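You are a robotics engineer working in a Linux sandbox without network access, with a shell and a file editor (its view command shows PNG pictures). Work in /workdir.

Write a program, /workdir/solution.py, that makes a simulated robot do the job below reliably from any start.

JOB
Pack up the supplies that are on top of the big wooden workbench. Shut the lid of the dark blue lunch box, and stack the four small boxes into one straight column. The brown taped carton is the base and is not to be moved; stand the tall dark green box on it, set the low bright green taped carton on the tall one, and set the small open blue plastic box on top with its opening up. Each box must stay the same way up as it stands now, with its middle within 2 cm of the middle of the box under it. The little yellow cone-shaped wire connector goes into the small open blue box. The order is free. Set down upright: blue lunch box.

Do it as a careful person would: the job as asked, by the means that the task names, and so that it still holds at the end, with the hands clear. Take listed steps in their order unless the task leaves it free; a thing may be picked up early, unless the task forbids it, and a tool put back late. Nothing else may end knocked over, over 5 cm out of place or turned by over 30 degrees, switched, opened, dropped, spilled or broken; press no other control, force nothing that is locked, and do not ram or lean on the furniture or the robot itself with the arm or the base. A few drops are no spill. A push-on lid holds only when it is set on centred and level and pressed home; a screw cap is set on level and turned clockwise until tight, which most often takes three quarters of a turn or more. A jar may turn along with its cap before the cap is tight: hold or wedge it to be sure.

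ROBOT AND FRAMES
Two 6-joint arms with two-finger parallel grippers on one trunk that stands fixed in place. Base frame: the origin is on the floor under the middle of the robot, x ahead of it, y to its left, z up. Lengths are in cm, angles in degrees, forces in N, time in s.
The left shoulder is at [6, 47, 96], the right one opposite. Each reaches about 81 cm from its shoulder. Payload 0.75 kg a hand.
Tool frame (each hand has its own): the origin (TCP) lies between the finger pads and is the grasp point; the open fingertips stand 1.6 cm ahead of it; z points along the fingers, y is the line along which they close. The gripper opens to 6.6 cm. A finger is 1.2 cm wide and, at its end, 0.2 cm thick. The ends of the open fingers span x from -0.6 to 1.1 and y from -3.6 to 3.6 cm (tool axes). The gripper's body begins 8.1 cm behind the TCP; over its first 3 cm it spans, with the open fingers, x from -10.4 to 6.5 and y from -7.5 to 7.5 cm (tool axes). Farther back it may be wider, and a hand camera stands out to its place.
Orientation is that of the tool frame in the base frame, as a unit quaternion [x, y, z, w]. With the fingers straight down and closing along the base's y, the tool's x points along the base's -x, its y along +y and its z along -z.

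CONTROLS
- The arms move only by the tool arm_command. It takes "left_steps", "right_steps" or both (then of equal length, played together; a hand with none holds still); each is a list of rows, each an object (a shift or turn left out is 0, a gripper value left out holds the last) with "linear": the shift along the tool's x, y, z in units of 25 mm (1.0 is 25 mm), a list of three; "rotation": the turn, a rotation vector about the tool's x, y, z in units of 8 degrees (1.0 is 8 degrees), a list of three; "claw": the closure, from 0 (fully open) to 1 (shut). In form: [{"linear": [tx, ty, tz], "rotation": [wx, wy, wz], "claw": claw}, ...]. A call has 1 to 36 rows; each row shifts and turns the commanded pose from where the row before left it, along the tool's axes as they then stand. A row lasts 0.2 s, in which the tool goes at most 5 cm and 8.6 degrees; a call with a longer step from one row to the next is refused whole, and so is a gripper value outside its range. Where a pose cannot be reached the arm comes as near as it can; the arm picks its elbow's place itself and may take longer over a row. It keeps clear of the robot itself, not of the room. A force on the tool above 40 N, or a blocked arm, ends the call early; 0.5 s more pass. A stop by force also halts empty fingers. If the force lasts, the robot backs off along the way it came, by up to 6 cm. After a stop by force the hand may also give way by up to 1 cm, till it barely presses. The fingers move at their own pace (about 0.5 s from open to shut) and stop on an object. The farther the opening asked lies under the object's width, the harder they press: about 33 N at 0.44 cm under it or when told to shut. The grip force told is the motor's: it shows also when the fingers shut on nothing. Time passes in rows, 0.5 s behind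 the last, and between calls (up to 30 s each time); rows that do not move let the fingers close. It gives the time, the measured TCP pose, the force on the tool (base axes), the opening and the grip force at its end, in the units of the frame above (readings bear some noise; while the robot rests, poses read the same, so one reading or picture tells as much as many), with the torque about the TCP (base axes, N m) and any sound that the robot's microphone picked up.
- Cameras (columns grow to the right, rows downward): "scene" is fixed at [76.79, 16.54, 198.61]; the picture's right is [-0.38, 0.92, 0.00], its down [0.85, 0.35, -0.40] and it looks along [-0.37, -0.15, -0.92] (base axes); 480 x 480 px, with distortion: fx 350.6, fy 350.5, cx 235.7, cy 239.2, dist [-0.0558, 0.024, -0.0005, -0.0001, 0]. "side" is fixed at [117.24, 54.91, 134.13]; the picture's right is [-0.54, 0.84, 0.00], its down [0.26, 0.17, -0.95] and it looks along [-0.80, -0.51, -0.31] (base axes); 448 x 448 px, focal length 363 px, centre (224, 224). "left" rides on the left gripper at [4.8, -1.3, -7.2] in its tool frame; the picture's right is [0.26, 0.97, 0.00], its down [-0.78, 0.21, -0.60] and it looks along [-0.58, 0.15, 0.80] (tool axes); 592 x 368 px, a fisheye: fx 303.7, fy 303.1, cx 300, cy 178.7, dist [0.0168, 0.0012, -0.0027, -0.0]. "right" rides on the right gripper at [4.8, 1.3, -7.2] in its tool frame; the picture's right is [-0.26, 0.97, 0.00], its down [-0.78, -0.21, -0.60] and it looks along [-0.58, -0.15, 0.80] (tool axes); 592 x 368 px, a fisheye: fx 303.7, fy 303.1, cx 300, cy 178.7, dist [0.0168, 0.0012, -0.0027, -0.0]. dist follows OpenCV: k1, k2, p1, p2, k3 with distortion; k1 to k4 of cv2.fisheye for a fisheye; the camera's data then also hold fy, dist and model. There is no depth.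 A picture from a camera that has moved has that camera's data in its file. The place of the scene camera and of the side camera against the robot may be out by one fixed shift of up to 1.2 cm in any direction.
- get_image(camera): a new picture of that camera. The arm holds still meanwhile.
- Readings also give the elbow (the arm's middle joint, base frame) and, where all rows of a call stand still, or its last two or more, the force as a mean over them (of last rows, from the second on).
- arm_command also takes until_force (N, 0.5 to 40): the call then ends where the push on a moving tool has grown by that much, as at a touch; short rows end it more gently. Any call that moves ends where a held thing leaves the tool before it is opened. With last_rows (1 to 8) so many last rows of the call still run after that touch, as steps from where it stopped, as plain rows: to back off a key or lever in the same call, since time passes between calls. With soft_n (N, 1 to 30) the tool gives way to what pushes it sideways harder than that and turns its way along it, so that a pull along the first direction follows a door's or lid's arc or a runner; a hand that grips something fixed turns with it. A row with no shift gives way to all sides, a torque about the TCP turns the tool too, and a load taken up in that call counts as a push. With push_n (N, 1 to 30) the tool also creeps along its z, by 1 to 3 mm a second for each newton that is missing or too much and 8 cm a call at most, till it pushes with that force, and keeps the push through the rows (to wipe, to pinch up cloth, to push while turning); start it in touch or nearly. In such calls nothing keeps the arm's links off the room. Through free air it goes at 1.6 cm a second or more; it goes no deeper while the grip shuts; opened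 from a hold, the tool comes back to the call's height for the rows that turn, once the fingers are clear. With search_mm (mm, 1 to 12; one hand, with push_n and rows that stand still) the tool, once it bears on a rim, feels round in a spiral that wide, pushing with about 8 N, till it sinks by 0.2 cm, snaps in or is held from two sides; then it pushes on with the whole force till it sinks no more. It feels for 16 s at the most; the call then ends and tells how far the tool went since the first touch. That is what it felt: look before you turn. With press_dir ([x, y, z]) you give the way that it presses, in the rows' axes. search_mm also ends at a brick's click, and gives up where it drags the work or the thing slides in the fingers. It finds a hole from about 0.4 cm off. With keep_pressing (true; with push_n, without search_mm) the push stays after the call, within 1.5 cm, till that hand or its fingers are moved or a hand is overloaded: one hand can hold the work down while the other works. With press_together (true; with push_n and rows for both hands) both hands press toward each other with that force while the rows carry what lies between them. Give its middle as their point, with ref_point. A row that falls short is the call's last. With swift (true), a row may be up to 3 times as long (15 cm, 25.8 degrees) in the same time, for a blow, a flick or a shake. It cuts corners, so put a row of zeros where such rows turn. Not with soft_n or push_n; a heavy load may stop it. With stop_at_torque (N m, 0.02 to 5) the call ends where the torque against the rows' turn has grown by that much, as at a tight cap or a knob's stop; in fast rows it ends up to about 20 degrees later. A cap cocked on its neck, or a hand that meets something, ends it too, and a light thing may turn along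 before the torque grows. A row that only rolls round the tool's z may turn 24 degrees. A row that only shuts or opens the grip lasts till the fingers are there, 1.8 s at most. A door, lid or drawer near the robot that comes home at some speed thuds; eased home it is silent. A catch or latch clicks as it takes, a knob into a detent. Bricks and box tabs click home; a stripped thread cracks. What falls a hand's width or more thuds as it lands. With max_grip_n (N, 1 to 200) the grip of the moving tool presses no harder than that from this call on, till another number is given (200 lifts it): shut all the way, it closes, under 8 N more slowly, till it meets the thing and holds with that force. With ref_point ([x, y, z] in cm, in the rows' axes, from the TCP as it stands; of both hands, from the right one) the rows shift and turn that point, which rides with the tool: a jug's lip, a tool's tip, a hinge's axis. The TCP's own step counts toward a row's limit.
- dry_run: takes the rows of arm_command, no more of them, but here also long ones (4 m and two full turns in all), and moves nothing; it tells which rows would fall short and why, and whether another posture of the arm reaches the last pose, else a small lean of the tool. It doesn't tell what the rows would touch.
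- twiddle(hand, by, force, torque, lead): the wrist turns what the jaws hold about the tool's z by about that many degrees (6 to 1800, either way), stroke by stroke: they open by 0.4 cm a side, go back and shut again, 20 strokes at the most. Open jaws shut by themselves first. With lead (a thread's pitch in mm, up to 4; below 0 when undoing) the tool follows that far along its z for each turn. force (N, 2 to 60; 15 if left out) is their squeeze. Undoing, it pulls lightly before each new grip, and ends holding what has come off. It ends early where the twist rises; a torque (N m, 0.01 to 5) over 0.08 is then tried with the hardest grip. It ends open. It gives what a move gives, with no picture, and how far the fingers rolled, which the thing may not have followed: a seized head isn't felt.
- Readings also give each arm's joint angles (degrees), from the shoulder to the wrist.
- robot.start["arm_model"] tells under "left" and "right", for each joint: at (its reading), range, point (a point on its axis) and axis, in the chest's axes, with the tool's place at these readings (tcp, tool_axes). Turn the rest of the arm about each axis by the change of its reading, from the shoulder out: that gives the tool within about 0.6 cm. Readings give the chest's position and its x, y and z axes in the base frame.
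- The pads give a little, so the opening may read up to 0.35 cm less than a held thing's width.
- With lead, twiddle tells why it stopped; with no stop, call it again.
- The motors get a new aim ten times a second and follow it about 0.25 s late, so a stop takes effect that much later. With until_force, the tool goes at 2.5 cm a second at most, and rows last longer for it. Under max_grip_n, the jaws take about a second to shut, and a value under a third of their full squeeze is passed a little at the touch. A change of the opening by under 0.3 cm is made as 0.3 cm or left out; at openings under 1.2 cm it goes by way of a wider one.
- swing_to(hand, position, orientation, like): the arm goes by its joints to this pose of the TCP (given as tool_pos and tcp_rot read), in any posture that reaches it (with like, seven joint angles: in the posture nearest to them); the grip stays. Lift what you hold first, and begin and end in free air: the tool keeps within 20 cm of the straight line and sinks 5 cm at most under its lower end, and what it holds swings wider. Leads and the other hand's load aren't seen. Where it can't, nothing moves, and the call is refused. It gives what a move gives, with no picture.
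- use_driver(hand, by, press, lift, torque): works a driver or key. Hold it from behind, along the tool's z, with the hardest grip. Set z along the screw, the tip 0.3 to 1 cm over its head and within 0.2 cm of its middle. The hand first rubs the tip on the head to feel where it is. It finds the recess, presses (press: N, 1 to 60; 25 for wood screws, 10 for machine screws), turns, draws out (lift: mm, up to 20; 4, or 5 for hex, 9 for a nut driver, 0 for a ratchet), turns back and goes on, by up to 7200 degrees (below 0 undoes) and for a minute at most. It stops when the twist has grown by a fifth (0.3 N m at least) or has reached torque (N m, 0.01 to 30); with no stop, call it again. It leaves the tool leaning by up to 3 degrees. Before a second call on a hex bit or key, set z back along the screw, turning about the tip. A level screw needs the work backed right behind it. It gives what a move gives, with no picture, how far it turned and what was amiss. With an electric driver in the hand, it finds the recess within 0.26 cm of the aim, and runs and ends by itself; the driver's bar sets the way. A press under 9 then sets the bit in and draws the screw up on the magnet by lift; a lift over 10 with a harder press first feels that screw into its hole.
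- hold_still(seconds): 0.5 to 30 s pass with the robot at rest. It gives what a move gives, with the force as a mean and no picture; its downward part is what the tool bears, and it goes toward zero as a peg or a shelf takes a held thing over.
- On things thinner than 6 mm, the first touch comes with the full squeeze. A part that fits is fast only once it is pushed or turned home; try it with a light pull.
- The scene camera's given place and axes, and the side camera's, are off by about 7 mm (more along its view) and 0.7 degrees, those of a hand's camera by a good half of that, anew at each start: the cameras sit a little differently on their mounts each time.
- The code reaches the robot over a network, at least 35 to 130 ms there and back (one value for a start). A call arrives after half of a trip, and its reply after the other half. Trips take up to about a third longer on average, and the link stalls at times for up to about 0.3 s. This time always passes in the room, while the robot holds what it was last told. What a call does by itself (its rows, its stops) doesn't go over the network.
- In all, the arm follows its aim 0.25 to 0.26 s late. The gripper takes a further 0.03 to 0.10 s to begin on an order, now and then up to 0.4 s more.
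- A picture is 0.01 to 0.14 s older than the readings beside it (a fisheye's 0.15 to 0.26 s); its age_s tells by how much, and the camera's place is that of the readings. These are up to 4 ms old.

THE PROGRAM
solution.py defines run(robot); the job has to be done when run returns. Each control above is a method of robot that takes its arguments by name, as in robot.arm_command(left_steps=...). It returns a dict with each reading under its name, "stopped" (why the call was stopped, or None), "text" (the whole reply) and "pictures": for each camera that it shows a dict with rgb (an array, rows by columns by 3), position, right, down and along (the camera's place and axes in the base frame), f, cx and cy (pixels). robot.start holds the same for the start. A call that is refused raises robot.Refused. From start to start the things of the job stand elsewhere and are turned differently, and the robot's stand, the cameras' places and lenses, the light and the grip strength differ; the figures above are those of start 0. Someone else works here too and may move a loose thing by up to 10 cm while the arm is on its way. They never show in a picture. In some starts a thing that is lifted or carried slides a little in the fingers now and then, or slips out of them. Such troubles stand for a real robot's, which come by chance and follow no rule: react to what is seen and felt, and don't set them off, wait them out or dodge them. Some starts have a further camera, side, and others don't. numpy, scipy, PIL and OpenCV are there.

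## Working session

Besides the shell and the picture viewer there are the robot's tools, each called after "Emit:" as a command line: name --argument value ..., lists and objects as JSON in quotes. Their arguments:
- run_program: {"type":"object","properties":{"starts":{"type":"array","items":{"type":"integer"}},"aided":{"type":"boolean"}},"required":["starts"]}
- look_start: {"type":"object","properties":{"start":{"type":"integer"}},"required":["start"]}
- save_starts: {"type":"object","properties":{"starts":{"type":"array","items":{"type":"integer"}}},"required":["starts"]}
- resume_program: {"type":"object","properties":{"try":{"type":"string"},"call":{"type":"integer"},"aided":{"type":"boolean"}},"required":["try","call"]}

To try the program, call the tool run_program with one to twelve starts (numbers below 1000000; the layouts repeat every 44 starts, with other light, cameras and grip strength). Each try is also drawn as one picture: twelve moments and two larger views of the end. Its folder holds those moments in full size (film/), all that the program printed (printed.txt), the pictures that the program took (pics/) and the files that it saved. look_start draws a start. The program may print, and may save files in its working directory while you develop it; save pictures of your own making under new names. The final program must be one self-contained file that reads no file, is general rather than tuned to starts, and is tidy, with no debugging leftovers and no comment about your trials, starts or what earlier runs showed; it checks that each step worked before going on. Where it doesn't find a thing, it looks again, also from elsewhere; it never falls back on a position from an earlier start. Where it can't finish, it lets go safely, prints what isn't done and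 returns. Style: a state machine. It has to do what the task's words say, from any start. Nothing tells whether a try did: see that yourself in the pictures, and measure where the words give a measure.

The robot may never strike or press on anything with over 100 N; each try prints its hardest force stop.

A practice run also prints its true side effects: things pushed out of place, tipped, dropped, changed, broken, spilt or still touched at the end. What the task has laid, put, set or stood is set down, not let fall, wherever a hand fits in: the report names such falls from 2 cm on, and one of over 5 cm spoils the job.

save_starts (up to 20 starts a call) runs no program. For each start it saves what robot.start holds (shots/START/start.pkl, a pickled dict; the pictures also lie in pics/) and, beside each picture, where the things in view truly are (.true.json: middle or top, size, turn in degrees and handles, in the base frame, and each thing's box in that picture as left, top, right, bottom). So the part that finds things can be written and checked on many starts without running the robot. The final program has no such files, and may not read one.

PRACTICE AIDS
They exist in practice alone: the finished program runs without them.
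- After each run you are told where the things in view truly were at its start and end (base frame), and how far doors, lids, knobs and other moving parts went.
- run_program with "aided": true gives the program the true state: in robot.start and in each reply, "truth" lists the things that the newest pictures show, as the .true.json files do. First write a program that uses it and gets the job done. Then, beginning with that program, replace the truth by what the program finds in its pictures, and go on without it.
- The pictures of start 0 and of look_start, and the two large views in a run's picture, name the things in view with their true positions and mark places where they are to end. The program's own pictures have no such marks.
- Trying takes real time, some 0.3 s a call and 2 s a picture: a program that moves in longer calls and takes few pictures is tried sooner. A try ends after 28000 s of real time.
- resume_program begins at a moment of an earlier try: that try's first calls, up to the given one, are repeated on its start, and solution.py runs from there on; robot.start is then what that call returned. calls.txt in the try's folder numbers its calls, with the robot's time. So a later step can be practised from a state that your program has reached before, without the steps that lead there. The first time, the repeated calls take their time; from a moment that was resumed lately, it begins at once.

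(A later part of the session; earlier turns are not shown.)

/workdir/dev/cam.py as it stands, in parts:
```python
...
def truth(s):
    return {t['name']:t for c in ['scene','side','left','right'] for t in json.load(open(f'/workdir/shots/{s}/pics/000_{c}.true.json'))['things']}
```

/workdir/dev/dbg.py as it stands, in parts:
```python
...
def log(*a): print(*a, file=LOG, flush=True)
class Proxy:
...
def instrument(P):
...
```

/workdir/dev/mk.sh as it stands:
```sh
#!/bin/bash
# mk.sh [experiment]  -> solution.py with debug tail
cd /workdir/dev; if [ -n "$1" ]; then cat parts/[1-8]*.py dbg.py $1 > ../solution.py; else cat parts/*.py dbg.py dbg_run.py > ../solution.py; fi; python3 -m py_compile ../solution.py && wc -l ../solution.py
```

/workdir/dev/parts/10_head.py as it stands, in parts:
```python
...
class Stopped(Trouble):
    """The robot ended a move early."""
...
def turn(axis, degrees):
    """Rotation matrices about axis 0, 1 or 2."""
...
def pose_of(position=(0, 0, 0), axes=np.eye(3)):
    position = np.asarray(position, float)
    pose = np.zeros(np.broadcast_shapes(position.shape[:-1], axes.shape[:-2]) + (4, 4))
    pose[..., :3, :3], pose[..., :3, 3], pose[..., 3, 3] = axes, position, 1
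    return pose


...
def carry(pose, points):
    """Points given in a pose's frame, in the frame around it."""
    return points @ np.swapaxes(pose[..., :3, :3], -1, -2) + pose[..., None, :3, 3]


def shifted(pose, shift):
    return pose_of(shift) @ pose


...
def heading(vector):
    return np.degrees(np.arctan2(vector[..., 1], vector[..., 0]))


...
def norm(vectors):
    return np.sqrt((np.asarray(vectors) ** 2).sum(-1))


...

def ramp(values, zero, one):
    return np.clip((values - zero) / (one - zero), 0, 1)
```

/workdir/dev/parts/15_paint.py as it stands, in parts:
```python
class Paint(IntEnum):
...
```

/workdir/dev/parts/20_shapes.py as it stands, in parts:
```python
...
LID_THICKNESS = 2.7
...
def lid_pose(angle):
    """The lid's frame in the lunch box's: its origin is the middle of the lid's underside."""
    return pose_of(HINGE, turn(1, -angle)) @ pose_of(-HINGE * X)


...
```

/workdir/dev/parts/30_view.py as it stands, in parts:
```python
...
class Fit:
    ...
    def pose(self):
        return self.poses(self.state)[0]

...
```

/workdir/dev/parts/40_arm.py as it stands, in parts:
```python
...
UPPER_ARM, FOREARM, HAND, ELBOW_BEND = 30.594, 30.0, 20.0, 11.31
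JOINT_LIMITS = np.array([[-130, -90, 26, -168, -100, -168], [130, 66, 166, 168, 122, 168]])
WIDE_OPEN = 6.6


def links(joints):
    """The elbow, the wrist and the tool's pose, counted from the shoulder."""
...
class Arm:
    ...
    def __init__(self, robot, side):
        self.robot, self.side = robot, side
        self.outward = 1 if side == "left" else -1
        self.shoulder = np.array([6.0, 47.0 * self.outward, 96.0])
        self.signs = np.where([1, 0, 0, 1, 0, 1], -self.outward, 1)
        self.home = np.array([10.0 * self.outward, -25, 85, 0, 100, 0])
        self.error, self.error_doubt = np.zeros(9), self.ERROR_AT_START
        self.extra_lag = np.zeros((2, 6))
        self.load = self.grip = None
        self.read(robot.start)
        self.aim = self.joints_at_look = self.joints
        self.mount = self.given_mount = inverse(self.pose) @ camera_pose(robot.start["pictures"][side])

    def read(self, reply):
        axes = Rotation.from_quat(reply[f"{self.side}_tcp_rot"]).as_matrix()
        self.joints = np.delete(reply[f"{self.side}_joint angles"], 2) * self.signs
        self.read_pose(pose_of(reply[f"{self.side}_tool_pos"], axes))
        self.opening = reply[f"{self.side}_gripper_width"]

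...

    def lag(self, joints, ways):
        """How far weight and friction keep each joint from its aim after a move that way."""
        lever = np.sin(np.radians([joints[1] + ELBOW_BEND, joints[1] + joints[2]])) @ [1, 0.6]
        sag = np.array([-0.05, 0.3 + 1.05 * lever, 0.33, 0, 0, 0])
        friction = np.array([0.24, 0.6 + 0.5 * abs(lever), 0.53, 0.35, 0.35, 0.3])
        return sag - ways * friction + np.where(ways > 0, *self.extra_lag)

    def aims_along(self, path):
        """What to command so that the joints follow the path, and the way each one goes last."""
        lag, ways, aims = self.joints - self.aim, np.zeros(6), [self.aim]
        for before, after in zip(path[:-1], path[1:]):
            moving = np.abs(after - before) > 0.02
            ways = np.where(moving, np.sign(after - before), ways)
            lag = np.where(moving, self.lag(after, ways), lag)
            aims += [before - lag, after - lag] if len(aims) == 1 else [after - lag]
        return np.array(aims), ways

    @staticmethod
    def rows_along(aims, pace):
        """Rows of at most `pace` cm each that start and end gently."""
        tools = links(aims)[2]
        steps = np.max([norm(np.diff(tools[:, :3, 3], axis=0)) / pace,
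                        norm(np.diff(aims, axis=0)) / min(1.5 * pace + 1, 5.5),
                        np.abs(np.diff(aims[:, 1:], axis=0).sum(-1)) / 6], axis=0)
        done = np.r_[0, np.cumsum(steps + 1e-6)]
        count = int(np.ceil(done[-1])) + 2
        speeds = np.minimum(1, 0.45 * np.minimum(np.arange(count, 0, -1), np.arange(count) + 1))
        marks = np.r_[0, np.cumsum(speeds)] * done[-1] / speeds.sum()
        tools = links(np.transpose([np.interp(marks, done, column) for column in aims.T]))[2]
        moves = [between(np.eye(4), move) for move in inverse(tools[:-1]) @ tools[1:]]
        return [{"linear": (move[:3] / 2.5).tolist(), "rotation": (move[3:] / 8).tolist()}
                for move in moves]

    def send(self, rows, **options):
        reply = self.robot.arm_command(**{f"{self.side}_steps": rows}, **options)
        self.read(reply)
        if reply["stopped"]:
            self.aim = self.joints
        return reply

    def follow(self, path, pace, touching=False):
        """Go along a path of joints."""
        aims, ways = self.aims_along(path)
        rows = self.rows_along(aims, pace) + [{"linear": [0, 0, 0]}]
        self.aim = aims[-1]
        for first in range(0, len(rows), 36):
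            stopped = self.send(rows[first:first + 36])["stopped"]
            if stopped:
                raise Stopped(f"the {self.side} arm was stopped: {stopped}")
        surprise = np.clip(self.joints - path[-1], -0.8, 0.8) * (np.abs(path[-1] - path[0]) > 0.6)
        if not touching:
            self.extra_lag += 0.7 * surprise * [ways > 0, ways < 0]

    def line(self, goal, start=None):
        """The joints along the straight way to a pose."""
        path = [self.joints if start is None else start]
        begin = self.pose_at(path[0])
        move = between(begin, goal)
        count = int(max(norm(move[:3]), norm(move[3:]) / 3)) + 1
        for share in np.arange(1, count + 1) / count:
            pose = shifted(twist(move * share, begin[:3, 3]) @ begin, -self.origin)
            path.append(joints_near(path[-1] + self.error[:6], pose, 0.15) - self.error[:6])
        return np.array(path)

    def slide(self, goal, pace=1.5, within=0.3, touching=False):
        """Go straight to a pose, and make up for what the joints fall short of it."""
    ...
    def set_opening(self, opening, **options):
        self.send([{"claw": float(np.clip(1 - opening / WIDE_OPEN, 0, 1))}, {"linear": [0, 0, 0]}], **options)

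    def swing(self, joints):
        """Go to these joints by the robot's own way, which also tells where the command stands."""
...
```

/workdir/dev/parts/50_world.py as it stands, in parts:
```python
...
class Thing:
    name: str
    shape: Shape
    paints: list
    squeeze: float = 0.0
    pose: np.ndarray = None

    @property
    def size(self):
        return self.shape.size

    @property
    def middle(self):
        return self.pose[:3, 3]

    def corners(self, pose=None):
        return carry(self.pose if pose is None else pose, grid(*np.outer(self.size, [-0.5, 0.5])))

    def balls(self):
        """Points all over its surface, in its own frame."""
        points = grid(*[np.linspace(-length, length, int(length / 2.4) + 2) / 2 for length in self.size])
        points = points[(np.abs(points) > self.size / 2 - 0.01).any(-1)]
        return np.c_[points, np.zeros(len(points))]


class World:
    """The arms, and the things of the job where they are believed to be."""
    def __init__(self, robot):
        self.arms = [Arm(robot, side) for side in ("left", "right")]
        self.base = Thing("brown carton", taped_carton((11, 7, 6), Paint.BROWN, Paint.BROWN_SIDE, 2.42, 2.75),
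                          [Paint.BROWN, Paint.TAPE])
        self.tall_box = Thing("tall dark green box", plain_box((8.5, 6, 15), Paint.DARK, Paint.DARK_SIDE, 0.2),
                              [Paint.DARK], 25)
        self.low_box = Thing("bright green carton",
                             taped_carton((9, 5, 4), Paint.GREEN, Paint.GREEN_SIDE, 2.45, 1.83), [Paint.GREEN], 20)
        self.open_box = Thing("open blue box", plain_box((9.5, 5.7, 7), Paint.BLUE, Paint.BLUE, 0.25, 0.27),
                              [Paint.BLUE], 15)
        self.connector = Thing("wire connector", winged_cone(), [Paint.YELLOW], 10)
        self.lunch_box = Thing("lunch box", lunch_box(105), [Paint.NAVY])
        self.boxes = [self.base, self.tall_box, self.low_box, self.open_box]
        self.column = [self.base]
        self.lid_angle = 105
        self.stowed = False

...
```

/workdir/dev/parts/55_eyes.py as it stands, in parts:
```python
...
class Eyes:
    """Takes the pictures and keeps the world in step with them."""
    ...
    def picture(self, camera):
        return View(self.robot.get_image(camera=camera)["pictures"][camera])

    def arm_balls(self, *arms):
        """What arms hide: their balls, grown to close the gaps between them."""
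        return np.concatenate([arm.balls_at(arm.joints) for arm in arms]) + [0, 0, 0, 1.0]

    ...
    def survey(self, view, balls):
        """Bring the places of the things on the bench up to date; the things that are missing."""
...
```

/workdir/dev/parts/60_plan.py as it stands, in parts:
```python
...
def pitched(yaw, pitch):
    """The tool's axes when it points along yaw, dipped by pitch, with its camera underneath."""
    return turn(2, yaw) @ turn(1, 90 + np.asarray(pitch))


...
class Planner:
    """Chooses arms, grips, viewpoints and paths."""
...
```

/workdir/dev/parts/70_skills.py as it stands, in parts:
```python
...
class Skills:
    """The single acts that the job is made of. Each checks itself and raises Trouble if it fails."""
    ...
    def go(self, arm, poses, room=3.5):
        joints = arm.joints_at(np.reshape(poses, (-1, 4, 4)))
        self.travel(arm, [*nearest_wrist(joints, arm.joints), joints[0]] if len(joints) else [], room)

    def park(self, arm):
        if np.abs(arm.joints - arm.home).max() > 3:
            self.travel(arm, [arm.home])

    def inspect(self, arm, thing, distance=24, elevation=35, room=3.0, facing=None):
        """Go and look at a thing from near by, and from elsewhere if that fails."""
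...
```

View /workdir/dev/a.png

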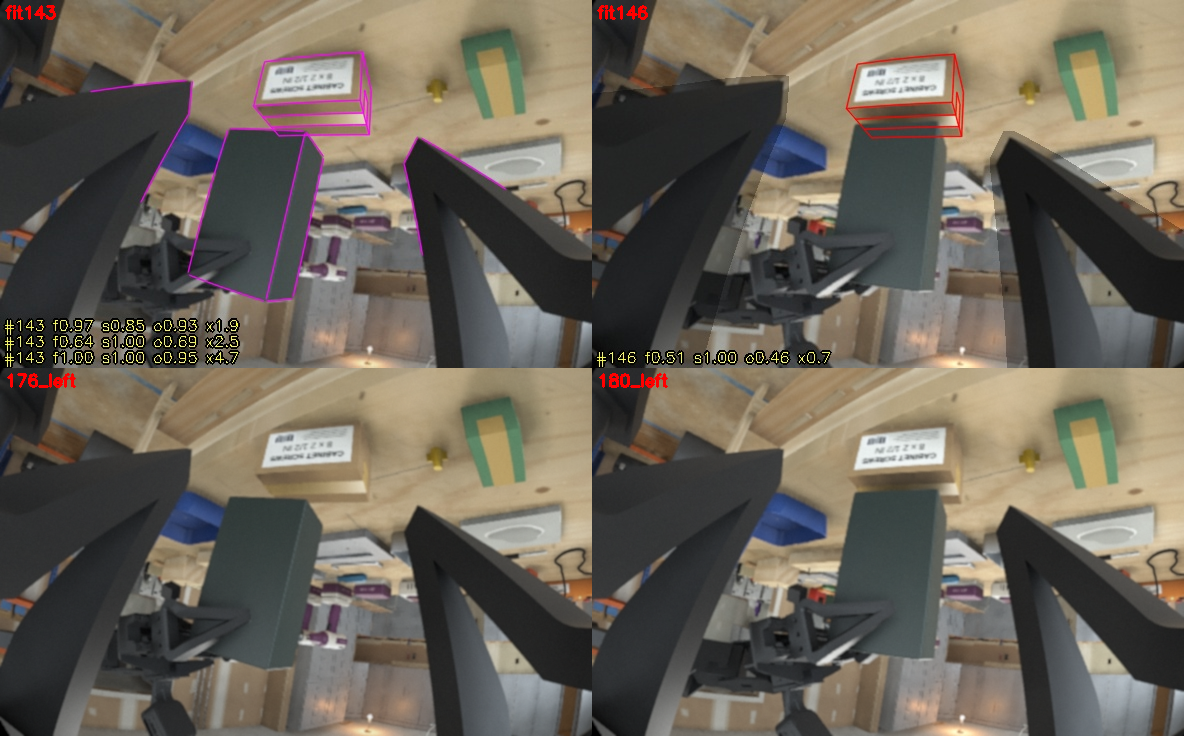

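```bash
cd /workdir/dev; cat > f1.py <<'E'
import pickle,numpy as np
np.set_printoptions(linewidth=200,suppress=True,precision=2)
D=pickle.load(open('../runs/011_start27/D.pkl','rb'))
for tag,d2,d4,q,aim,F,M in D:
    print(tag,'%5.1f %5.1f'%(d2,d4),q[1:3].round(0),'lag',(q-aim)[[1,2,4]],'F',np.array(F),'M',np.array(M))
E
python3 f1.py
```

```text
empty  -4.0  -4.0 [-4. 96.] lag [2.   0.78 0.12] F [ 0.3  2.5 -8.6] M [-0.06 -0.32  0.01]
empty   3.0   3.0 [-1. 99.] lag [ 0.16 -0.09  0.71] F [0.8 0.1 6.9] M [ 0.05  0.36 -0.05]
empty  -1.5   3.0 [ -2. 102.] lag [ 2.06 -0.21  0.86] F [15.4  0.   4. ] M [-0.09  0.36  0.07]
empty   2.0  -3.0 [-0. 99.] lag [0.17 0.87 0.28] F [-14.2   1.1  -6.4] M [-0.05 -0.31  0.01]
empty  -2.0   0.0 [-2. 99.] lag [2.08 0.63 0.22] F [ 3.3 -0.1 -6.3] M [ 0.06 -0.32  0.01]
empty   0.0   3.0 [ -2. 102.] lag [1.9  0.18 0.02] F [16.3  0.   5.5] M [-0.09  0.39  0.03]
empty  -4.0  -4.0 [ 6. 66.] lag [2.2  0.77 0.24] F [ 2.4 -0.8 -7.1] M [ 0.01 -0.3  -0.02]
empty   3.0   3.0 [ 9. 69.] lag [ 0.28 -0.12  0.59] F [ 1.5 -1.3  6.2] M [0.06 0.34 0.03]
empty  -1.5   3.0 [ 8. 72.] lag [ 2.33 -0.14  0.53] F [19.8  1.  10.2] M [-0.04  0.38 -0.03]
empty   2.0  -3.0 [10. 69.] lag [0.3  0.86 0.17] F [-17.    0.7 -11.5] M [-0.05 -0.29  0.  ]
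empty  -2.0   0.0 [ 8. 68.] lag [ 2.33  0.48 -0.05] F [ 8.6  0.9 -0.9] M [-0.06 -0.32 -0.01]
empty   0.0   3.0 [ 7. 72.] lag [2.08 0.2  0.29] F [19.6  0.2  9.7] M [0.05 0.35 0.04]
empty  -4.0  -4.0 [21. 52.] lag [ 2.39  1.2  -0.18] F [ 0.5  0.2 -8.5] M [ 0.   -0.3  -0.02]
empty   3.0   3.0 [24. 54.] lag [ 0.56 -0.36  0.82] F [4.2 0.1 7. ] M [ 0.01  0.39 -0.01]
empty  -1.5   3.0 [23. 58.] lag [2.63 0.1  0.38] F [26.9  0.2  9. ] M [-0.14  0.39 -0.01]
empty   2.0  -3.0 [24. 55.] lag [ 0.21  1.3  -0.29] F [-22.6  -0.5 -10. ] M [ 0.05 -0.29 -0.01]
empty  -2.0   0.0 [23. 54.] lag [2.82 0.35 0.5 ] F [ 0.5 -0.6 -9.1] M [ 0.03 -0.34  0.03]
empty   0.0   3.0 [22. 57.] lag [ 2.5  -0.31  0.78] F [23.2  0.1  9.2] M [-0.02  0.38  0.01]
empty  -4.0  -4.0 [26. 43.] lag [ 2.51  1.13 -0.24] F [ 3.3  0.3 -5.1] M [-0.03 -0.37 -0.01]
empty   3.0   3.0 [29. 46.] lag [ 0.58 -0.41  0.82] F [ 2.9 -1.4  7. ] M [0.09 0.35 0.03]
empty  -1.5   3.0 [28. 49.] lag [ 2.82 -0.2   0.55] F [29.8  0.  11.9] M [0.08 0.37 0.  ]
empty   2.0  -3.0 [30. 45.] lag [0.59 0.38 0.57] F [-26.3   0.1 -13.6] M [ 0.09 -0.33  0.01]
empty  -2.0   0.0 [28. 45.] lag [2.56 0.25 0.24] F [ 8.7  0.1 -1.1] M [-0.09 -0.32 -0.02]
empty   0.0   3.0 [27. 48.] lag [ 2.48 -0.1   0.41] F [26.5 -0.8 10.8] M [0.08 0.37 0.03]
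tall  -4.0  -4.0 [-3. 96.] lag [2.8  1.05 0.47] F [  3.6   0.2 -13.7] M [-0.01 -0.37  0.01]
tall   3.0   3.0 [-0. 99.] lag [0.51 0.31 0.74] F [0.4 0.6 3.2] M [-0.05  0.42  0.04]
tall  -1.5   3.0 [ -2. 102.] lag [ 2.86 -0.07  1.13] F [18.8  0.7  0. ] M [-0.06  0.37  0.02]
tall   2.0  -3.0 [ 1. 99.] lag [0.73 0.93 0.72] F [-13.5   0.1  -9.9] M [-0.05 -0.37  0.04]
tall  -2.0   0.0 [-1. 98.] lag [2.76 0.7  0.4 ] F [10.7  0.2 -7.4] M [-0.01 -0.34 -0.05]
tall   0.0   3.0 [ -2. 101.] lag [ 2.65 -0.08  1.16] F [18.3 -1.2 -0.3] M [ 0.04  0.39 -0.02]
tall  -4.0  -4.0 [ 6. 66.] lag [3.04 0.81 0.67] F [  1.3   0.9 -13. ] M [-0.07 -0.36 -0.05]
tall   3.0   3.0 [ 9. 69.] lag [0.76 0.29 0.57] F [3.1 0.  5. ] M [-0.06  0.38 -0.05]
tall  -1.5   3.0 [ 8. 72.] lag [ 3.2  -0.05  1.1 ] F [22.7  1.4  7. ] M [-0.05  0.37 -0.05]
tall   2.0  -3.0 [10. 69.] lag [0.7  0.99 0.63] F [-19.9   0.8 -16. ] M [-0.07 -0.33 -0.02]
tall  -2.0   0.0 [ 8. 69.] lag [3.26 0.37 0.79] F [ 8.6  0.1 -6.7] M [-0.01 -0.35  0.01]
tall   0.0   3.0 [ 7. 72.] lag [3.01 0.09 0.88] F [21.8  1.7  7.4] M [-0.06  0.37 -0.01]
tall  -4.0  -4.0 [21. 51.] lag [3.69 0.42 1.  ] F [ 6.6  0.6 -9.9] M [-0.06 -0.33 -0.04]
tall   3.0   3.0 [25. 54.] lag [ 1.   -0.14  1.13] F [3.3 0.2 3.7] M [ 0.08  0.4  -0.02]
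tall  -1.5   3.0 [23. 57.] lag [ 3.74 -0.04  0.96] F [30.9  0.3  6.6] M [0.01 0.4  0.02]
tall   2.0  -3.0 [25. 54.] lag [1.1  0.51 1.01] F [-26.4   1.5 -16.3] M [-0.05 -0.32 -0.03]
tall  -2.0   0.0 [23. 54.] lag [3.66 0.45 0.37] F [17.9 -0.2 -1.5] M [ 0.03 -0.34  0.02]
tall   0.0   3.0 [23. 57.] lag [3.54 0.01 0.93] F [29.2  1.5  7.7] M [-0.11  0.4  -0.04]
tall  -4.0  -4.0 [26. 42.] lag [3.72 0.77 0.76] F [  1.7   0.5 -12.4] M [-0.07 -0.34 -0.06]
tall   3.0   3.0 [29. 44.] lag [ 1.32 -0.44  1.29] F [5.6 0.3 4.9] M [-0.1   0.37  0.  ]
tall  -1.5   3.0 [28. 47.] lag [ 3.83 -0.06  0.86] F [34.7 -1.3  9.6] M [0.09 0.36 0.04]
tall   2.0  -3.0 [29. 45.] lag [0.93 1.1  0.54] F [-29.2   0.2 -18.4] M [ 0.04 -0.31  0.02]
tall  -2.0   0.0 [28. 44.] lag [ 3.96 -0.02  1.03] F [17.7  1.1 -2.4] M [-0.08 -0.38  0.  ]
tall   0.0   3.0 [27. 47.] lag [ 3.8  -0.27  1.03] F [33.2  1.  10.9] M [-0.03  0.4  -0.02]
```

```bash
cd /workdir/dev; python3 - <<'E'
import re
p='parts/40_arm.py'; s=open(p).read()
a=s.index('    def lag(self'); b=s.index('    @staticmethod\n    def rows_along')
s=s[:a]+'''    def lag(self, joints, ways):
        """How far weight and friction keep each joint from its aim after a move that way."""
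        weight = self.load.weight if self.load else 0
        lever = np.sin(np.radians([joints[1] + ELBOW_BEND, joints[1] + joints[2]])) @ [1, 0.6]
        lever += weight * norm(links(joints)[2][:2, 3]) / 30
        sag = np.array([-0.05, 0.35 + 1.05 * lever, 0.33 + 0.4 * weight, 0, 0, 0])
        friction = np.array([0.24, 0.66 + 0.35 * abs(lever), 0.53, 0.35, 0.35, 0.3])
        rising, falling = self.extra_lag
        return sag + (rising + falling) / 2 + ways * ((rising - falling) / 2 - friction)

    def legs(self, path, rise):
        """Cut a path into legs.

        Where the arm is stretched and the shoulder and the elbow turn against each other, their
        friction would read as a great force on the tool. There they take turns, the lifting one first.
        """
        moves = np.diff(path, axis=0)
        opposed = (moves[:, 1] * moves[:, 2] < 0) & (np.minimum(path[:-1], path[1:])[:, 2] < self.stretched)
        cuts = np.r_[0, np.flatnonzero(np.diff(opposed)) + 1, len(moves)]
        for first, last in zip(cuts[:-1], cuts[1:]):
            leg, move = path[first:last + 1], np.abs(path[last] - path[first])
            if not opposed[first]:
                yield leg
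                continue
            count = int(max(min(move[1], 0.6 * move[2]) / rise, move.max() / 10)) + 1
            stops = resampled(leg, np.arange(len(leg)), np.linspace(0, len(leg) - 1, count + 1))
            for start, end in zip(stops[:-1], stops[1:]):
                top = np.where([0, 1, 1, 0, 0, 0], np.minimum(start, end), (start + end) / 2)
                yield from (np.array([start, top]), np.array([top, end]))

    def aims_along(self, leg, ways):
        """What to command so that the joints follow a leg, and the way each one goes last."""
        lag = np.where([0, 1, 1, 0, 0, 0], self.lag(leg[0], 0), leg[0] - self.aim)
        aims = [self.aim]
        for before, after in zip(leg[:-1], leg[1:]):
            moving = np.abs(after - before) > 0.02
            ways = np.where(moving, np.sign(after - before), ways)
            lag = np.where(moving, self.lag(after, ways), lag)
            aims += [before - lag, after - lag] if len(aims) == 1 else [after - lag]
        return np.array(aims), ways

'''+s[b:]
s=s.replace('''        tools = links(np.transpose([np.interp(marks, done, column) for column in aims.T]))[2]
''','''        tools = links(resampled(aims, done, marks))[2]
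''')
a=s.index('    def follow(self'); b=s.index('    def line(self')
s=s[:a]+'''    def follow(self, path, pace, touching=False):
        """Go along a path of joints."""
        rows, ways = [], np.zeros(6)
        for leg in self.legs(path, 0.3 + 0.35 * pace):
            aims, ways = self.aims_along(leg, ways)
            rows, self.aim = rows + self.rows_along(aims, pace), aims[-1]
        rows.append(REST)
        for first in range(0, len(rows), 36):
            stopped = self.send(rows[first:first + 36])["stopped"]
            if stopped:
                self.stretched = max(self.stretched, min(self.joints[2] + 8, 75))
                raise Stopped(f"the {self.side} arm was stopped: {stopped}")
        if not touching:
            self.extra_lag += 0.6 * np.clip(self.joints - path[-1], -0.8, 0.8) * [ways > 0, ways < 0]

'''+s[b:]
s=s.replace("WIDE_OPEN = 6.6\n","WIDE_OPEN = 6.6\nREST = {\"linear\": [0, 0, 0]}\n")
s=s.replace('''{"claw": float(np.clip(1 - opening / WIDE_OPEN, 0, 1))}, {"linear": [0, 0, 0]}]''','''{"claw": float(np.clip(1 - opening / WIDE_OPEN, 0, 1))}, REST]''')
s=s.replace("        self.extra_lag = np.zeros((2, 6))\n","        self.extra_lag, self.stretched = np.zeros((2, 6)), 57.0\n")
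s=s.replace("self.mount = self.given_mount = ","self.mount = ")
open(p,'w').write(s)
p='parts/10_head.py'; s=open(p).read()
s=s.replace('''def ramp(''','''def resampled(rows, places, new_places):
    return np.transpose([np.interp(new_places, places, column) for column in rows.T])


def ramp(''')
open(p,'w').write(s)
p='parts/50_world.py'; s=open(p).read()
s=s.replace("    squeeze: float = 0.0\n","    squeeze: float = 0.0\n    weight: float = 0.0\n")
s=s.replace("[Paint.DARK], 25)","[Paint.DARK], 25, 0.35)").replace("[Paint.GREEN], 20)","[Paint.GREEN], 20, 0.15)").replace("[Paint.BLUE], 15)","[Paint.BLUE], 15, 0.05)")
open(p,'w').write(s)
E
cat c3.py vis.py lay.py; grep -n "lid" -i ../shots/0/pics/000_scene.true.json | head; python3 -c "
import json
for t in json.load(open('../shots/0/pics/000_scene.true.json')):
    if 'lunch' in str(t.get('name')): print(t)
" 2>&1 | head
```

```text
from vis import *
np.set_printoptions(linewidth=200,suppress=True,precision=2)
NAMES={'base':'box of cabinet screws','tall_box':'screw box','low_box':'box of brads','open_box':'wall box','connector':'wire connector'}
def mkworld(s):
    class R: start=pickle.load(open(f'/workdir/shots/{s}/start.pkl','rb'))
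    w=World(R); T=truth(s)
    for k,n in NAMES.items(): getattr(w,k).pose=tp(T[n])
    pv=T['lunch box lid']['pivot']; w.lunch_box.pose=pose_of((pv[0]+7.1,pv[1],92.15))
    for a in w.arms: a.joints=a.aim=a.home.copy()
    return w
def desc(t):
    g=t.grasp; P=g.poses; q=t.arm.joints_at(t.thing.pose@P); s='%s p%2.0f u%.1f q%3.0f'%(t.arm.side[0],np.degrees(np.arcsin(-P[2,2])),-P[0,3],q[2])
    if t.place is not None: s+='>%3.0f'%t.arm.joints_at(t.place@P)[2]+('' if t.support else '@%s%+.0f'%(t.place[:2,3].round().astype(int),heading(t.place[:3,0])))
    return s
if __name__=='__main__':
  for s in range(int(sys.argv[1]),int(sys.argv[2])):
    w=mkworld(s); w.set_lid(0); p=Planner(w); out=[]; t0=time.time()
    try:
        t=p.fetch_connector(); d,c=p.drop(t.arm); out.append(desc(t)[:5]+' tip%.1f c%.1f'%(carry(d,np.array([[.3,0,1.6]]))[0,2]+3.2,c)); w.stowed=True
        for b in w.boxes[1:]:
            for k in range(3):
                t=p.stack(b,w.column[-1]); out.append(('| ' if k==0 else '')+desc(t)+(' c%.1f'%min(o[0] for o in p.options) if t.support else '')); b.pose=t.place
                if t.support: w.column.append(b); break
    except Trouble as e: out.append('!!! '+str(e))
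    print('%2d'%s,*out,'%.0fs'%(time.time()-t0),flush=True)
import sys,glob,pickle,json,time
exec(''.join(open(f).read() for f in sorted(glob.glob('/workdir/dev/parts/[1-8]*.py'))))
from cam import truth,tile,pose,fk
SHAPES={'screw box':plain_box((8.5,6,15),Paint.DARK,Paint.DARK_SIDE,.2),'wall box':plain_box((9.5,5.7,7),Paint.BLUE,Paint.BLUE,.25,.27),
 'box of brads':taped_carton((9,5,4),Paint.GREEN,Paint.GREEN_SIDE,2.45,1.83),'box of cabinet screws':taped_carton((11,7,6),Paint.BROWN,Paint.BROWN_SIDE,2.42,2.75)}
def tp(t): return pose_of(t['centre'],turn(2,t['yaw']))
def drawfit(im,f,sc=1,off=(0,0),col=(255,0,255)):
    rel=f.relative(f.state); eye=inverse(rel)[:3,3]
    for e in f.shape.edges:
        m,h=e.middle,e.half
        if max((eye-m)@a for a in e.faces)>0:
            uv=f.view.pixels(carry(rel,m+np.linspace(-1,1,9)[:,None]*h))
            if np.abs(uv).max()<3000: cv2.polylines(im,[(((uv-off+.5)*sc-.5)*8).astype(np.int32)],False,col,1,cv2.LINE_AA,3)
def crop(f,size=300,text=''):
    uv=f.view.pixels(carry(f.relative(f.state),f.shape.points)); H,W=f.view.rgb.shape[:2]; uv=np.clip(uv,0,[W,H])
    lo,hi=uv.min(0),uv.max(0); h=int((hi-lo).max()*.62+5); c=((lo+hi)/2).astype(int)
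    im=cv2.copyMakeBorder(f.view.rgb.astype(np.uint8),400,400,400,400,0)[c[1]-h+400:c[1]+h+400,c[0]-h+400:c[0]+h+400]
    im=cv2.resize(im,(size,size),interpolation=cv2.INTER_CUBIC); drawfit(im,f,size/(2*h),c-h)
    cv2.putText(im,text,(3,14),0,0.45,(255,255,255),3);cv2.putText(im,text,(3,14),0,0.45,(200,0,0),1); return im
def finger_mask(view,tool,w):
    for s in(-1,1):
        P=np.array([(.2+sx*(.5+.33*d),s*(w/2+o),1.6-d) for d in np.linspace(0,7.5,16) for sx in(-1,1) for o in(.13*d,.15+min(.42*d,3))])
        uv=view.pixels(carry(inverse(view.pose)@tool,P)).reshape(-1,4,2)
        for a,b in zip(uv[:-1],uv[1:]): cv2.fillConvexPoly(view.open,cv2.convexHull(np.r_[a,b].astype(np.int32)),0)
    view.open=cv2.erode(view.open,np.ones((15,15)))
from c3 import *
def laydraw(w,s,sc=4):
    im=np.full((45*sc+60,130*sc,3),255,np.uint8); P=lambda p:np.int32(np.c_[(65-p[:,1])*sc,(85-p[:,0])*sc])
    for t,col in zip([w.lunch_box]+w.boxes+[w.connector],[(0,0,120),(160,110,50),(0,70,0),(0,220,0),(60,120,255),(230,200,0)]):
        cv2.fillConvexPoly(im,cv2.convexHull(P(t.corners())),col)
    for x in(50,60,70): cv2.line(im,(0,(85-x)*sc),(20,(85-x)*sc),(0,0,0)); cv2.putText(im,str(x),(22,(85-x)*sc),0,.35,(0,0,0))
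    for y in(-47,0,47): cv2.line(im,((65-y)*sc,45*sc+20),((65-y)*sc,45*sc+40),(255,0,0))
    cv2.putText(im,str(s),(5,15),0,.6,(0,0,0),2); cv2.rectangle(im,(0,0),(im.shape[1]-1,im.shape[0]-1),(0,0,0)); return im
if __name__=='__main__':
    cv2.imwrite('a.png',tile([laydraw(mkworld(int(s)),s) for s in sys.argv[1:]],3)[...,::-1])
1:{"time_s": 0.0, "things": [{"name": "lunch box lid", "centre": [42.8, -39.0, 101.0], "handles": [[42.6, -39.0, 108.1]], "moves": "turns", "axis": [0.0, -1.0, 0.0], "pivot": [46.9, -39.0, 94.4], "now": 105.0, "shut_open": [0.0, 105.0], "box": [84, 189, 149, 240]}, {"name": "screw box", "centre": [49.0, -18.6, 97.5], "size": [8.5, 6.0, 15.0], "yaw": 0.0, "tilt": 0, "foot_top_z": [90.0, 105.0], "box": [149, 231, 187, 277]}, {"name": "box of cabinet screws", "centre": [64.9, -6.8, 93.0], "size": [11.0, 7.0, 6.0], "yaw": -127.0, "tilt": 0, "foot_top_z": [90.0, 96.0], "box": [164, 297, 203, 343]}, {"name": "box of brads", "centre": [66.4, 12.7, 92.0], "size": [9.0, 5.0, 4.0], "yaw": 0.0, "tilt": 0, "foot_top_z": [90.0, 94.0], "box": [228, 332, 255, 369]}, {"name": "wall box", "centre": [60.7, 43.8, 93.5], "size": [9.5, 5.7, 7.0], "yaw": 0.0, "tilt": 0, "foot_top_z": [90.0, 97.0], "box": [333, 352, 367, 393]}, {"name": "wire connector", "centre": [62.1, 24.6, 91.2], "size": [2.4, 1.5, 2.4], "yaw": 125.0, "tilt": 0, "foot_top_z": [90.0, 92.4], "box": [280, 351, 288, 356]}, {"name": "lunch box", "centre": [54.0, -39.0, 92.1], "size": [21.0, 13.8, 4.3], "yaw": 90.0, "tilt": 0, "foot_top_z": [90.0, 94.3], "box": [73, 223, 145, 280]}]}
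Traceback (most recent call last):
  File "<string>", line 4, in <module>
    if 'lunch' in str(t.get('name')): print(t)
                      ^^^^^
AttributeError: 'str' object has no attribute 'get'
```

```bash
cd /workdir/dev; cat > x3.py <<'E'
def run(robot):
    P=Proxy(robot); instrument(P)
    def lid(): 
        P.get_image(camera='scene'); t=P.truth['lunch box lid']; b=P.truth['lunch box']; log('      LID',t['now'],t['pivot'],b['centre'],b['yaw'],b['tilt'])
    try:
        w=World(P); eyes=Eyes(P,w); sk=Skills(w,eyes); pl=Planner(w)
        for a in w.arms: a.swing(a.home)
        eyes.survey(eyes.picture('scene'),eyes.arm_balls(*w.arms))
        a=w.arms[1]; L=w.lunch_box
        if L.pose[0,0]<0: L.pose=L.pose@pose_of(axes=turn(2,180))
        sk.inspect(a,L,distance=40,elevation=45,room=7)
        def tool(ang,off=0,along=3.5):
            tip=carry(L.pose@lid_pose(ang),np.array([[along,0,LID_THICKNESS+off]]))[0]
            ax=pitched(heading(L.pose[:3,0]),np.interp(ang,[0,105],[80,35]))
            return pose_of(tip-ax@[.3,0,1.6],ax)
        a.set_opening(0)
        sk.go(a,tool(105,3.5))
        lid()
        for angs in ((105,100,95),(90,85,80),(75,70,65),(60,50,40),(30,20,10)):
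            path=a.joints[None]
            for ang in angs: path=np.r_[path,a.line(tool(ang),path[-1])[1:]]
            a.follow(path,1.5,True); lid()
        a.slide(tool(0,3,5.3)); lid()
        P.get_image(camera='right')
        for n in (5,10,15,20,25,30):
            r=a.send([REST]*10,push_n=n); log(r['text'][:0]); lid()
        a.aim=a.joints
        a.slide(shifted(a.pose,8*Z)); lid(); sk.park(a); lid()
    except Exception: log(traceback.format_exc()); print(traceback.format_exc()[-600:])
E
./mk.sh x3.py
```

```text
1514 ../solution.py
```

Emit:
run_program --starts '[0]' --aided true

```text
start 0: the program ran to its end; ended at 91 s after 44 calls; force stops 1, the hardest at 40 N; side effects: none; picture: runs/012_start0/film.png
truly, at the start (base frame, cm): lunch box lid middle [42.8, -39.0, 101.0], turned to 105.0 degrees (shut 0.0, open 105.0); screw box middle [49.0, -18.6, 97.5], turned 0.0 degrees; box of cabinet screws middle [64.9, -6.8, 93.0], turned -127.0 degrees; box of brads middle [66.4, 12.7, 92.0], turned 0.0 degrees; wall box middle [60.7, 43.8, 93.5], turned 0.0 degrees; wire connector middle [62.1, 24.6, 91.2], turned 125.0 degrees; lunch box middle [54.0, -39.0, 92.1], turned 90.0 degrees
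truly, at the end (base frame, cm): lunch box lid middle [56.1, -38.9, 96.7], turned to -0.0 degrees (shut 0.0, open 105.0); screw box middle [49.0, -18.6, 97.5], turned 0.0 degrees; box of cabinet screws middle [64.9, -6.8, 93.0], turned -127.0 degrees; box of brads middle [66.4, 12.7, 92.0], turned 0.0 degrees; wall box middle [60.7, 43.8, 93.5], turned 0.0 degrees; wire connector middle [62.1, 24.6, 91.2], turned 125.0 degrees; lunch box middle [55.9, -38.9, 92.2], turned 90.0 degrees
truly, parts that move: lunch box lid turns from 0 (shut) to 105 (open) degrees: 105 at the start, -0 to 105 on the way, -0 at the end
```

```bash
cd /workdir/runs/012_start0; grep -v "survey\|pic scene" log.txt | cut -c1-330
```

```text
  #1 t1 l swing_to [ 31.61  51.43 120.75] q [-10 -24  86   0 100   0] F [ 2  0 -7] w 6.61 0.1   
  #2 t2 r swing_to [ 31.52 -51.43 120.79] q [-10 -24  86   0 100   0] F [ 2  0 -6] w 6.61 0.2   
    missing []
  #4 t8 r 15 [ 32.22 -37.23 115.9 ] q [ 33 -31 106 -18  79  33] F [9 4 9] w 6.61 0.2   
    follow miss [-0.1  -0.07  0.01 -0.18 -0.04 -0.  ] dq [ 0.14 -0.19  0.12 -0.21  0.15  0.05] moved [ 42.4  -7.2  19.5 -17.4 -22.   32.6]
  #5 pic right
    fit [2.6  6.61 2.8 ] #5 f1.00 s1.00 o0.98 x1.0 pose [0. 0. 0.] yaw0.0 lean0.0 cam [ 0.2  -0.04 -0.24 -0.08 -0.01  0.14]
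    fit [13.8 21.   4.3] #5 f1.00 s0.99 o0.44 x2.1 pose [ 53.66 -37.54  92.15] yaw0.5 lean0.0 cam [ 0.78  1.91 -0.1   1.74  0.98 -3.47]
    sight right lunch box FAIL err [0. 0. 0. 0. 0. 0. 0. 0. 0.] rel [-21.45   0.17  23.75] truth [54.0, -39.0, 92.1] yaw 90.0 tilt 0
  #6 t12 r 12 [ 36.04 -40.93 118.61] q [ 11 -21  90   0  87   0] F [ -9  -1 -14] w 6.61 0.0   
    follow miss [-0.11 -0.01 -0.02  0.11  0.26  0.3 ] dq [-0.2  -0.06  0.02  0.35  0.27 -0.41] moved [-21.1   9.7 -15.2  17.3   8.5 -32.4]
  #7 pic right
    fit [13.8 21.   4.3] #7 f0.98 s1.00 o0.59 x1.6 pose [ 53.66 -37.54  92.15] yaw0.2 lean0.0 cam [-0.23  1.4   0.05  2.06 -0.97 -2.91]
    sight right lunch box OK err [-0.11 -0.07 -0.07  0.51 -1.24  3.26 -0.57  1.21 -0.22] rel [-17.86  -1.94  26.51] truth [54.0, -39.0, 92.1] yaw 90.0 tilt 0
  #8 t15 r 2 [ 36.06 -40.93 118.68] q [ 11 -21  90   0  87   0] F [ -8  -2 -10] w 0.0 26.0   
  #9 t21 r 26 [ 37.07 -39.17 104.14] q [ 29 -34 140 -48  33  58] F [-2  2  8] w 0.0 25.9   
    follow miss [-0.09 -0.   -0.08  0.28  0.23 -0.18] dq [ 0.05 -0.08  0.07  0.37  0.15  0.05] moved [ 17.6 -12.6  50.  -48.9 -54.3  57.8]
      LID 105.0 [46.9, -39.0, 94.4] [54.0, -39.0, 92.1] 90.0 0
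  #11 t25 r 14 [ 42.2  -39.01 105.81] q [ 22 -24 128 -34  33  41] F [-10  -4  -6] w 0.0 25.5   
    follow miss [-0.09  0.08 -0.09  0.17  0.02 -0.12] dq [ 0.25 -0.06  0.21 -0.37  0.01  0.72] moved [ -7.1  10.3 -12.7  14.2  -0.1 -17.5]
      LID 92.5 [46.9, -39.0, 94.5] [54.0, -39.0, 92.2] 90.0 0
  #13 t28 r 12 [ 45.05 -38.94 106.56] q [ 18 -17 117 -20  40  26] F [-11  -3  -7] w 0.0 25.9   
    follow miss [-0.1   0.07  0.01  0.43  0.01  0.04] dq [-0.03 -0.21  0.17  0.52 -0.12 -0.16] moved [ -3.9   7.3 -11.   13.5   6.8 -14.9]
      LID 78.1 [46.9, -39.0, 94.5] [54.0, -39.0, 92.2] 90.0 0
  #15 t31 r 10 [ 48.06 -38.97 106.48] q [ 15  -8 106 -13  47  18] F [-13  -3  -7] w 0.0 25.9   
    follow miss [-0.05 -0.01 -0.01  0.21 -0.06  0.01] dq [-0.08 -0.15  0.2   0.24 -0.18 -0.11] moved [ -2.7   8.3 -10.8   6.9   7.7  -7.9]
      LID 2.6 [46.9, -39.0, 94.5] [54.0, -39.0, 92.2] 90.0 0
  #17 t34 r 12 [ 52.61 -38.79 104.87] q [12  6 89 -7 60 11] F [-16  -3  -8] w 0.0 25.8   
    follow miss [-0.08  0.13  0.09  0.2  -0.11  0.1 ] dq [ 0.11 -0.19  0.1   0.17 -0.06 -0.  ] moved [ -2.9  14.2 -17.1   6.2  12.7  -6.8]
      LID 2.6 [46.9, -39.0, 94.5] [54.0, -39.0, 92.2] 90.0 0
  #19 t37 r 13 [ 56.48 -38.72 100.82] q [10 22 71 -3 74  7] F [-20  -3  -6] w 0.0 25.9   
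    follow miss [-0.1   0.18  0.28  0.23 -0.09 -0.17] dq [ 0.17 -0.27 -0.1   0.13  0.26  0.33] moved [ -2.2  16.6 -18.4   3.7  14.3  -3.7]
      LID 2.6 [46.9, -39.0, 94.5] [54.0, -39.0, 92.2] 90.0 0
  #21 t45 r 36 [ 58.96 -38.81 102.71] q [10 30 54 -2 86  6] F [-2  0 -2] w 0.0 25.5   
  #22 t48 r 12 [ 59.06 -38.86 101.92] q [10 31 53 -2 87  6] F [-10  -2  -2] w 0.0 25.9   
    follow miss [-0.07  0.02  0.15  0.02  0.   -0.16] dq [ 0.04 -0.13 -0.07 -0.02  0.21  0.19] moved [ -1.    9.7 -18.1   0.9  12.4  -1.6]
      LID 2.6 [46.9, -39.0, 94.5] [54.0, -39.0, 92.2] 90.0 0
  #24 pic right
  #25 t50 r 10 [ 59.63 -38.87  99.5 ] q [ 9 32 56 -2 82  6] F [10  2 14] w 0.0 25.7 {'push_n': 5}  

      LID 1.9 [46.9, -39.0, 94.5] [54.0, -39.0, 92.2] 90.0 0
  #27 t53 r 10 [ 59.86 -38.9   99.1 ] q [ 9 32 57 -2 81  6] F [ 9  2 16] w 0.0 26.3 {'push_n': 10}  ['heard: click']

      LID -0.0 [47.1, -39.0, 94.7] [54.1, -39.0, 92.3] 90.0 1
  #29 t56 r 10 [ 59.98 -38.9   99.11] q [ 9 32 58 -2 80  6] F [13  3 23] w 0.0 25.5 {'push_n': 15}  

      LID -0.0 [47.2, -39.0, 94.9] [54.2, -39.0, 92.4] 90.0 2
  #31 t58 r 10 [ 60.32 -38.9   99.18] q [ 9 31 58 -2 78  6] F [16  3 31] w 0.0 26.0 {'push_n': 20}  

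      LID -0.0 [47.4, -39.0, 95.6] [54.3, -39.0, 92.7] 90.0 5
  #33 t61 r 10 [ 60.73 -38.81  99.21] q [ 9 31 59 -2 76  6] F [ 3 -1  2] w 0.0 0.0 {'push_n': 25} stopped in row 9 (right hand): the force on the tool passed its limit at 40 N (the readings are from after the stop); the commanded pose is now the measured one ['stops so far: 1, the hardest at 40 N', 'stopped in row 9 (right hand)

      LID -0.0 [47.5, -38.9, 94.5] [54.6, -38.9, 92.2] 90.0 0
  #35 t63 r 10 [ 62.69 -38.8   99.03] q [ 9 31 60 -2 69  6] F [ 6  0 29] w 0.0 0.0 {'push_n': 30}  ['stops so far: 1, the hardest at 40 N']

      LID -0.0 [49.2, -38.9, 97.5] [55.6, -38.9, 93.6] 90.0 14
  #37 t72 r 36 [ 63.04 -38.77 103.57] q [ 9 35 44 -2 84  6] F [8 1 4] w 0.0 0.1   ['stops so far: 1, the hardest at 40 N']
  #38 t74 r 7 [ 62.91 -38.78 103.6 ] q [ 9 36 42 -2 86  6] F [2 1 5] w 0.0 0.0   ['stops so far: 1, the hardest at 40 N']
    follow miss [ 0.22  0.03 -3.46 -0.34  3.71 -0.23] dq [-0.07  2.53  1.5   0.17 -0.3   0.23] moved [  0.    2.7 -20.    0.1  17.   -0.6]
  #39 t75 r 6 [ 62.9  -38.84 103.97] q [ 9 37 40 -2 87  5] F [ -8  -2 -10] w 0.0 0.0   ['stops so far: 1, the hardest at 40 N']
    follow miss [ 0.2  -0.03 -3.09 -0.78  3.7   0.06] dq [-0.01  2.81  0.29 -0.16  0.67 -0.14] moved [ 0.1 -2.2 -2.2 -0.2  0.9 -0.2]
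  #40 t77 r 7 [ 63.15 -38.65 104.53] q [ 9 37 39 -2 87  6] F [ -5  -1 -10] w 0.0 0.1   ['stops so far: 1, the hardest at 40 N']
    follow miss [ 0.45  0.15 -2.52 -0.01  2.62 -0.3 ] dq [-0.01  2.77 -0.52  0.27  0.35  0.37] moved [ 0.  -2.7 -0.4  0.2 -0.5  0.1]
      LID -0.0 [48.8, -39.0, 94.5] [55.9, -38.9, 92.2] 90.0 0
  #42 t85 r 36 [ 56.17 -44.54 111.  ] q [ 4 21 52 -2 92  4] F [18  2  9] w 0.0 0.0   ['stops so far: 1, the hardest at 40 N']
  #43 t91 r 25 [ 32.31 -51.18 121.06] q [ -8 -22  84  -2 102   1] F [11  0 10] w 0.0 0.1   ['stops so far: 1, the hardest at 40 N']
    follow miss [ 1.13  0.27 -0.9  -0.85  3.51  0.25] dq [ 2.51  3.22 -1.31 -2.09  1.44  1.3 ] moved [-19.  -61.9  45.9   2.   13.   -5.9]
      LID -0.0 [48.8, -39.0, 94.5] [55.9, -38.9, 92.2] 90.0 0
```

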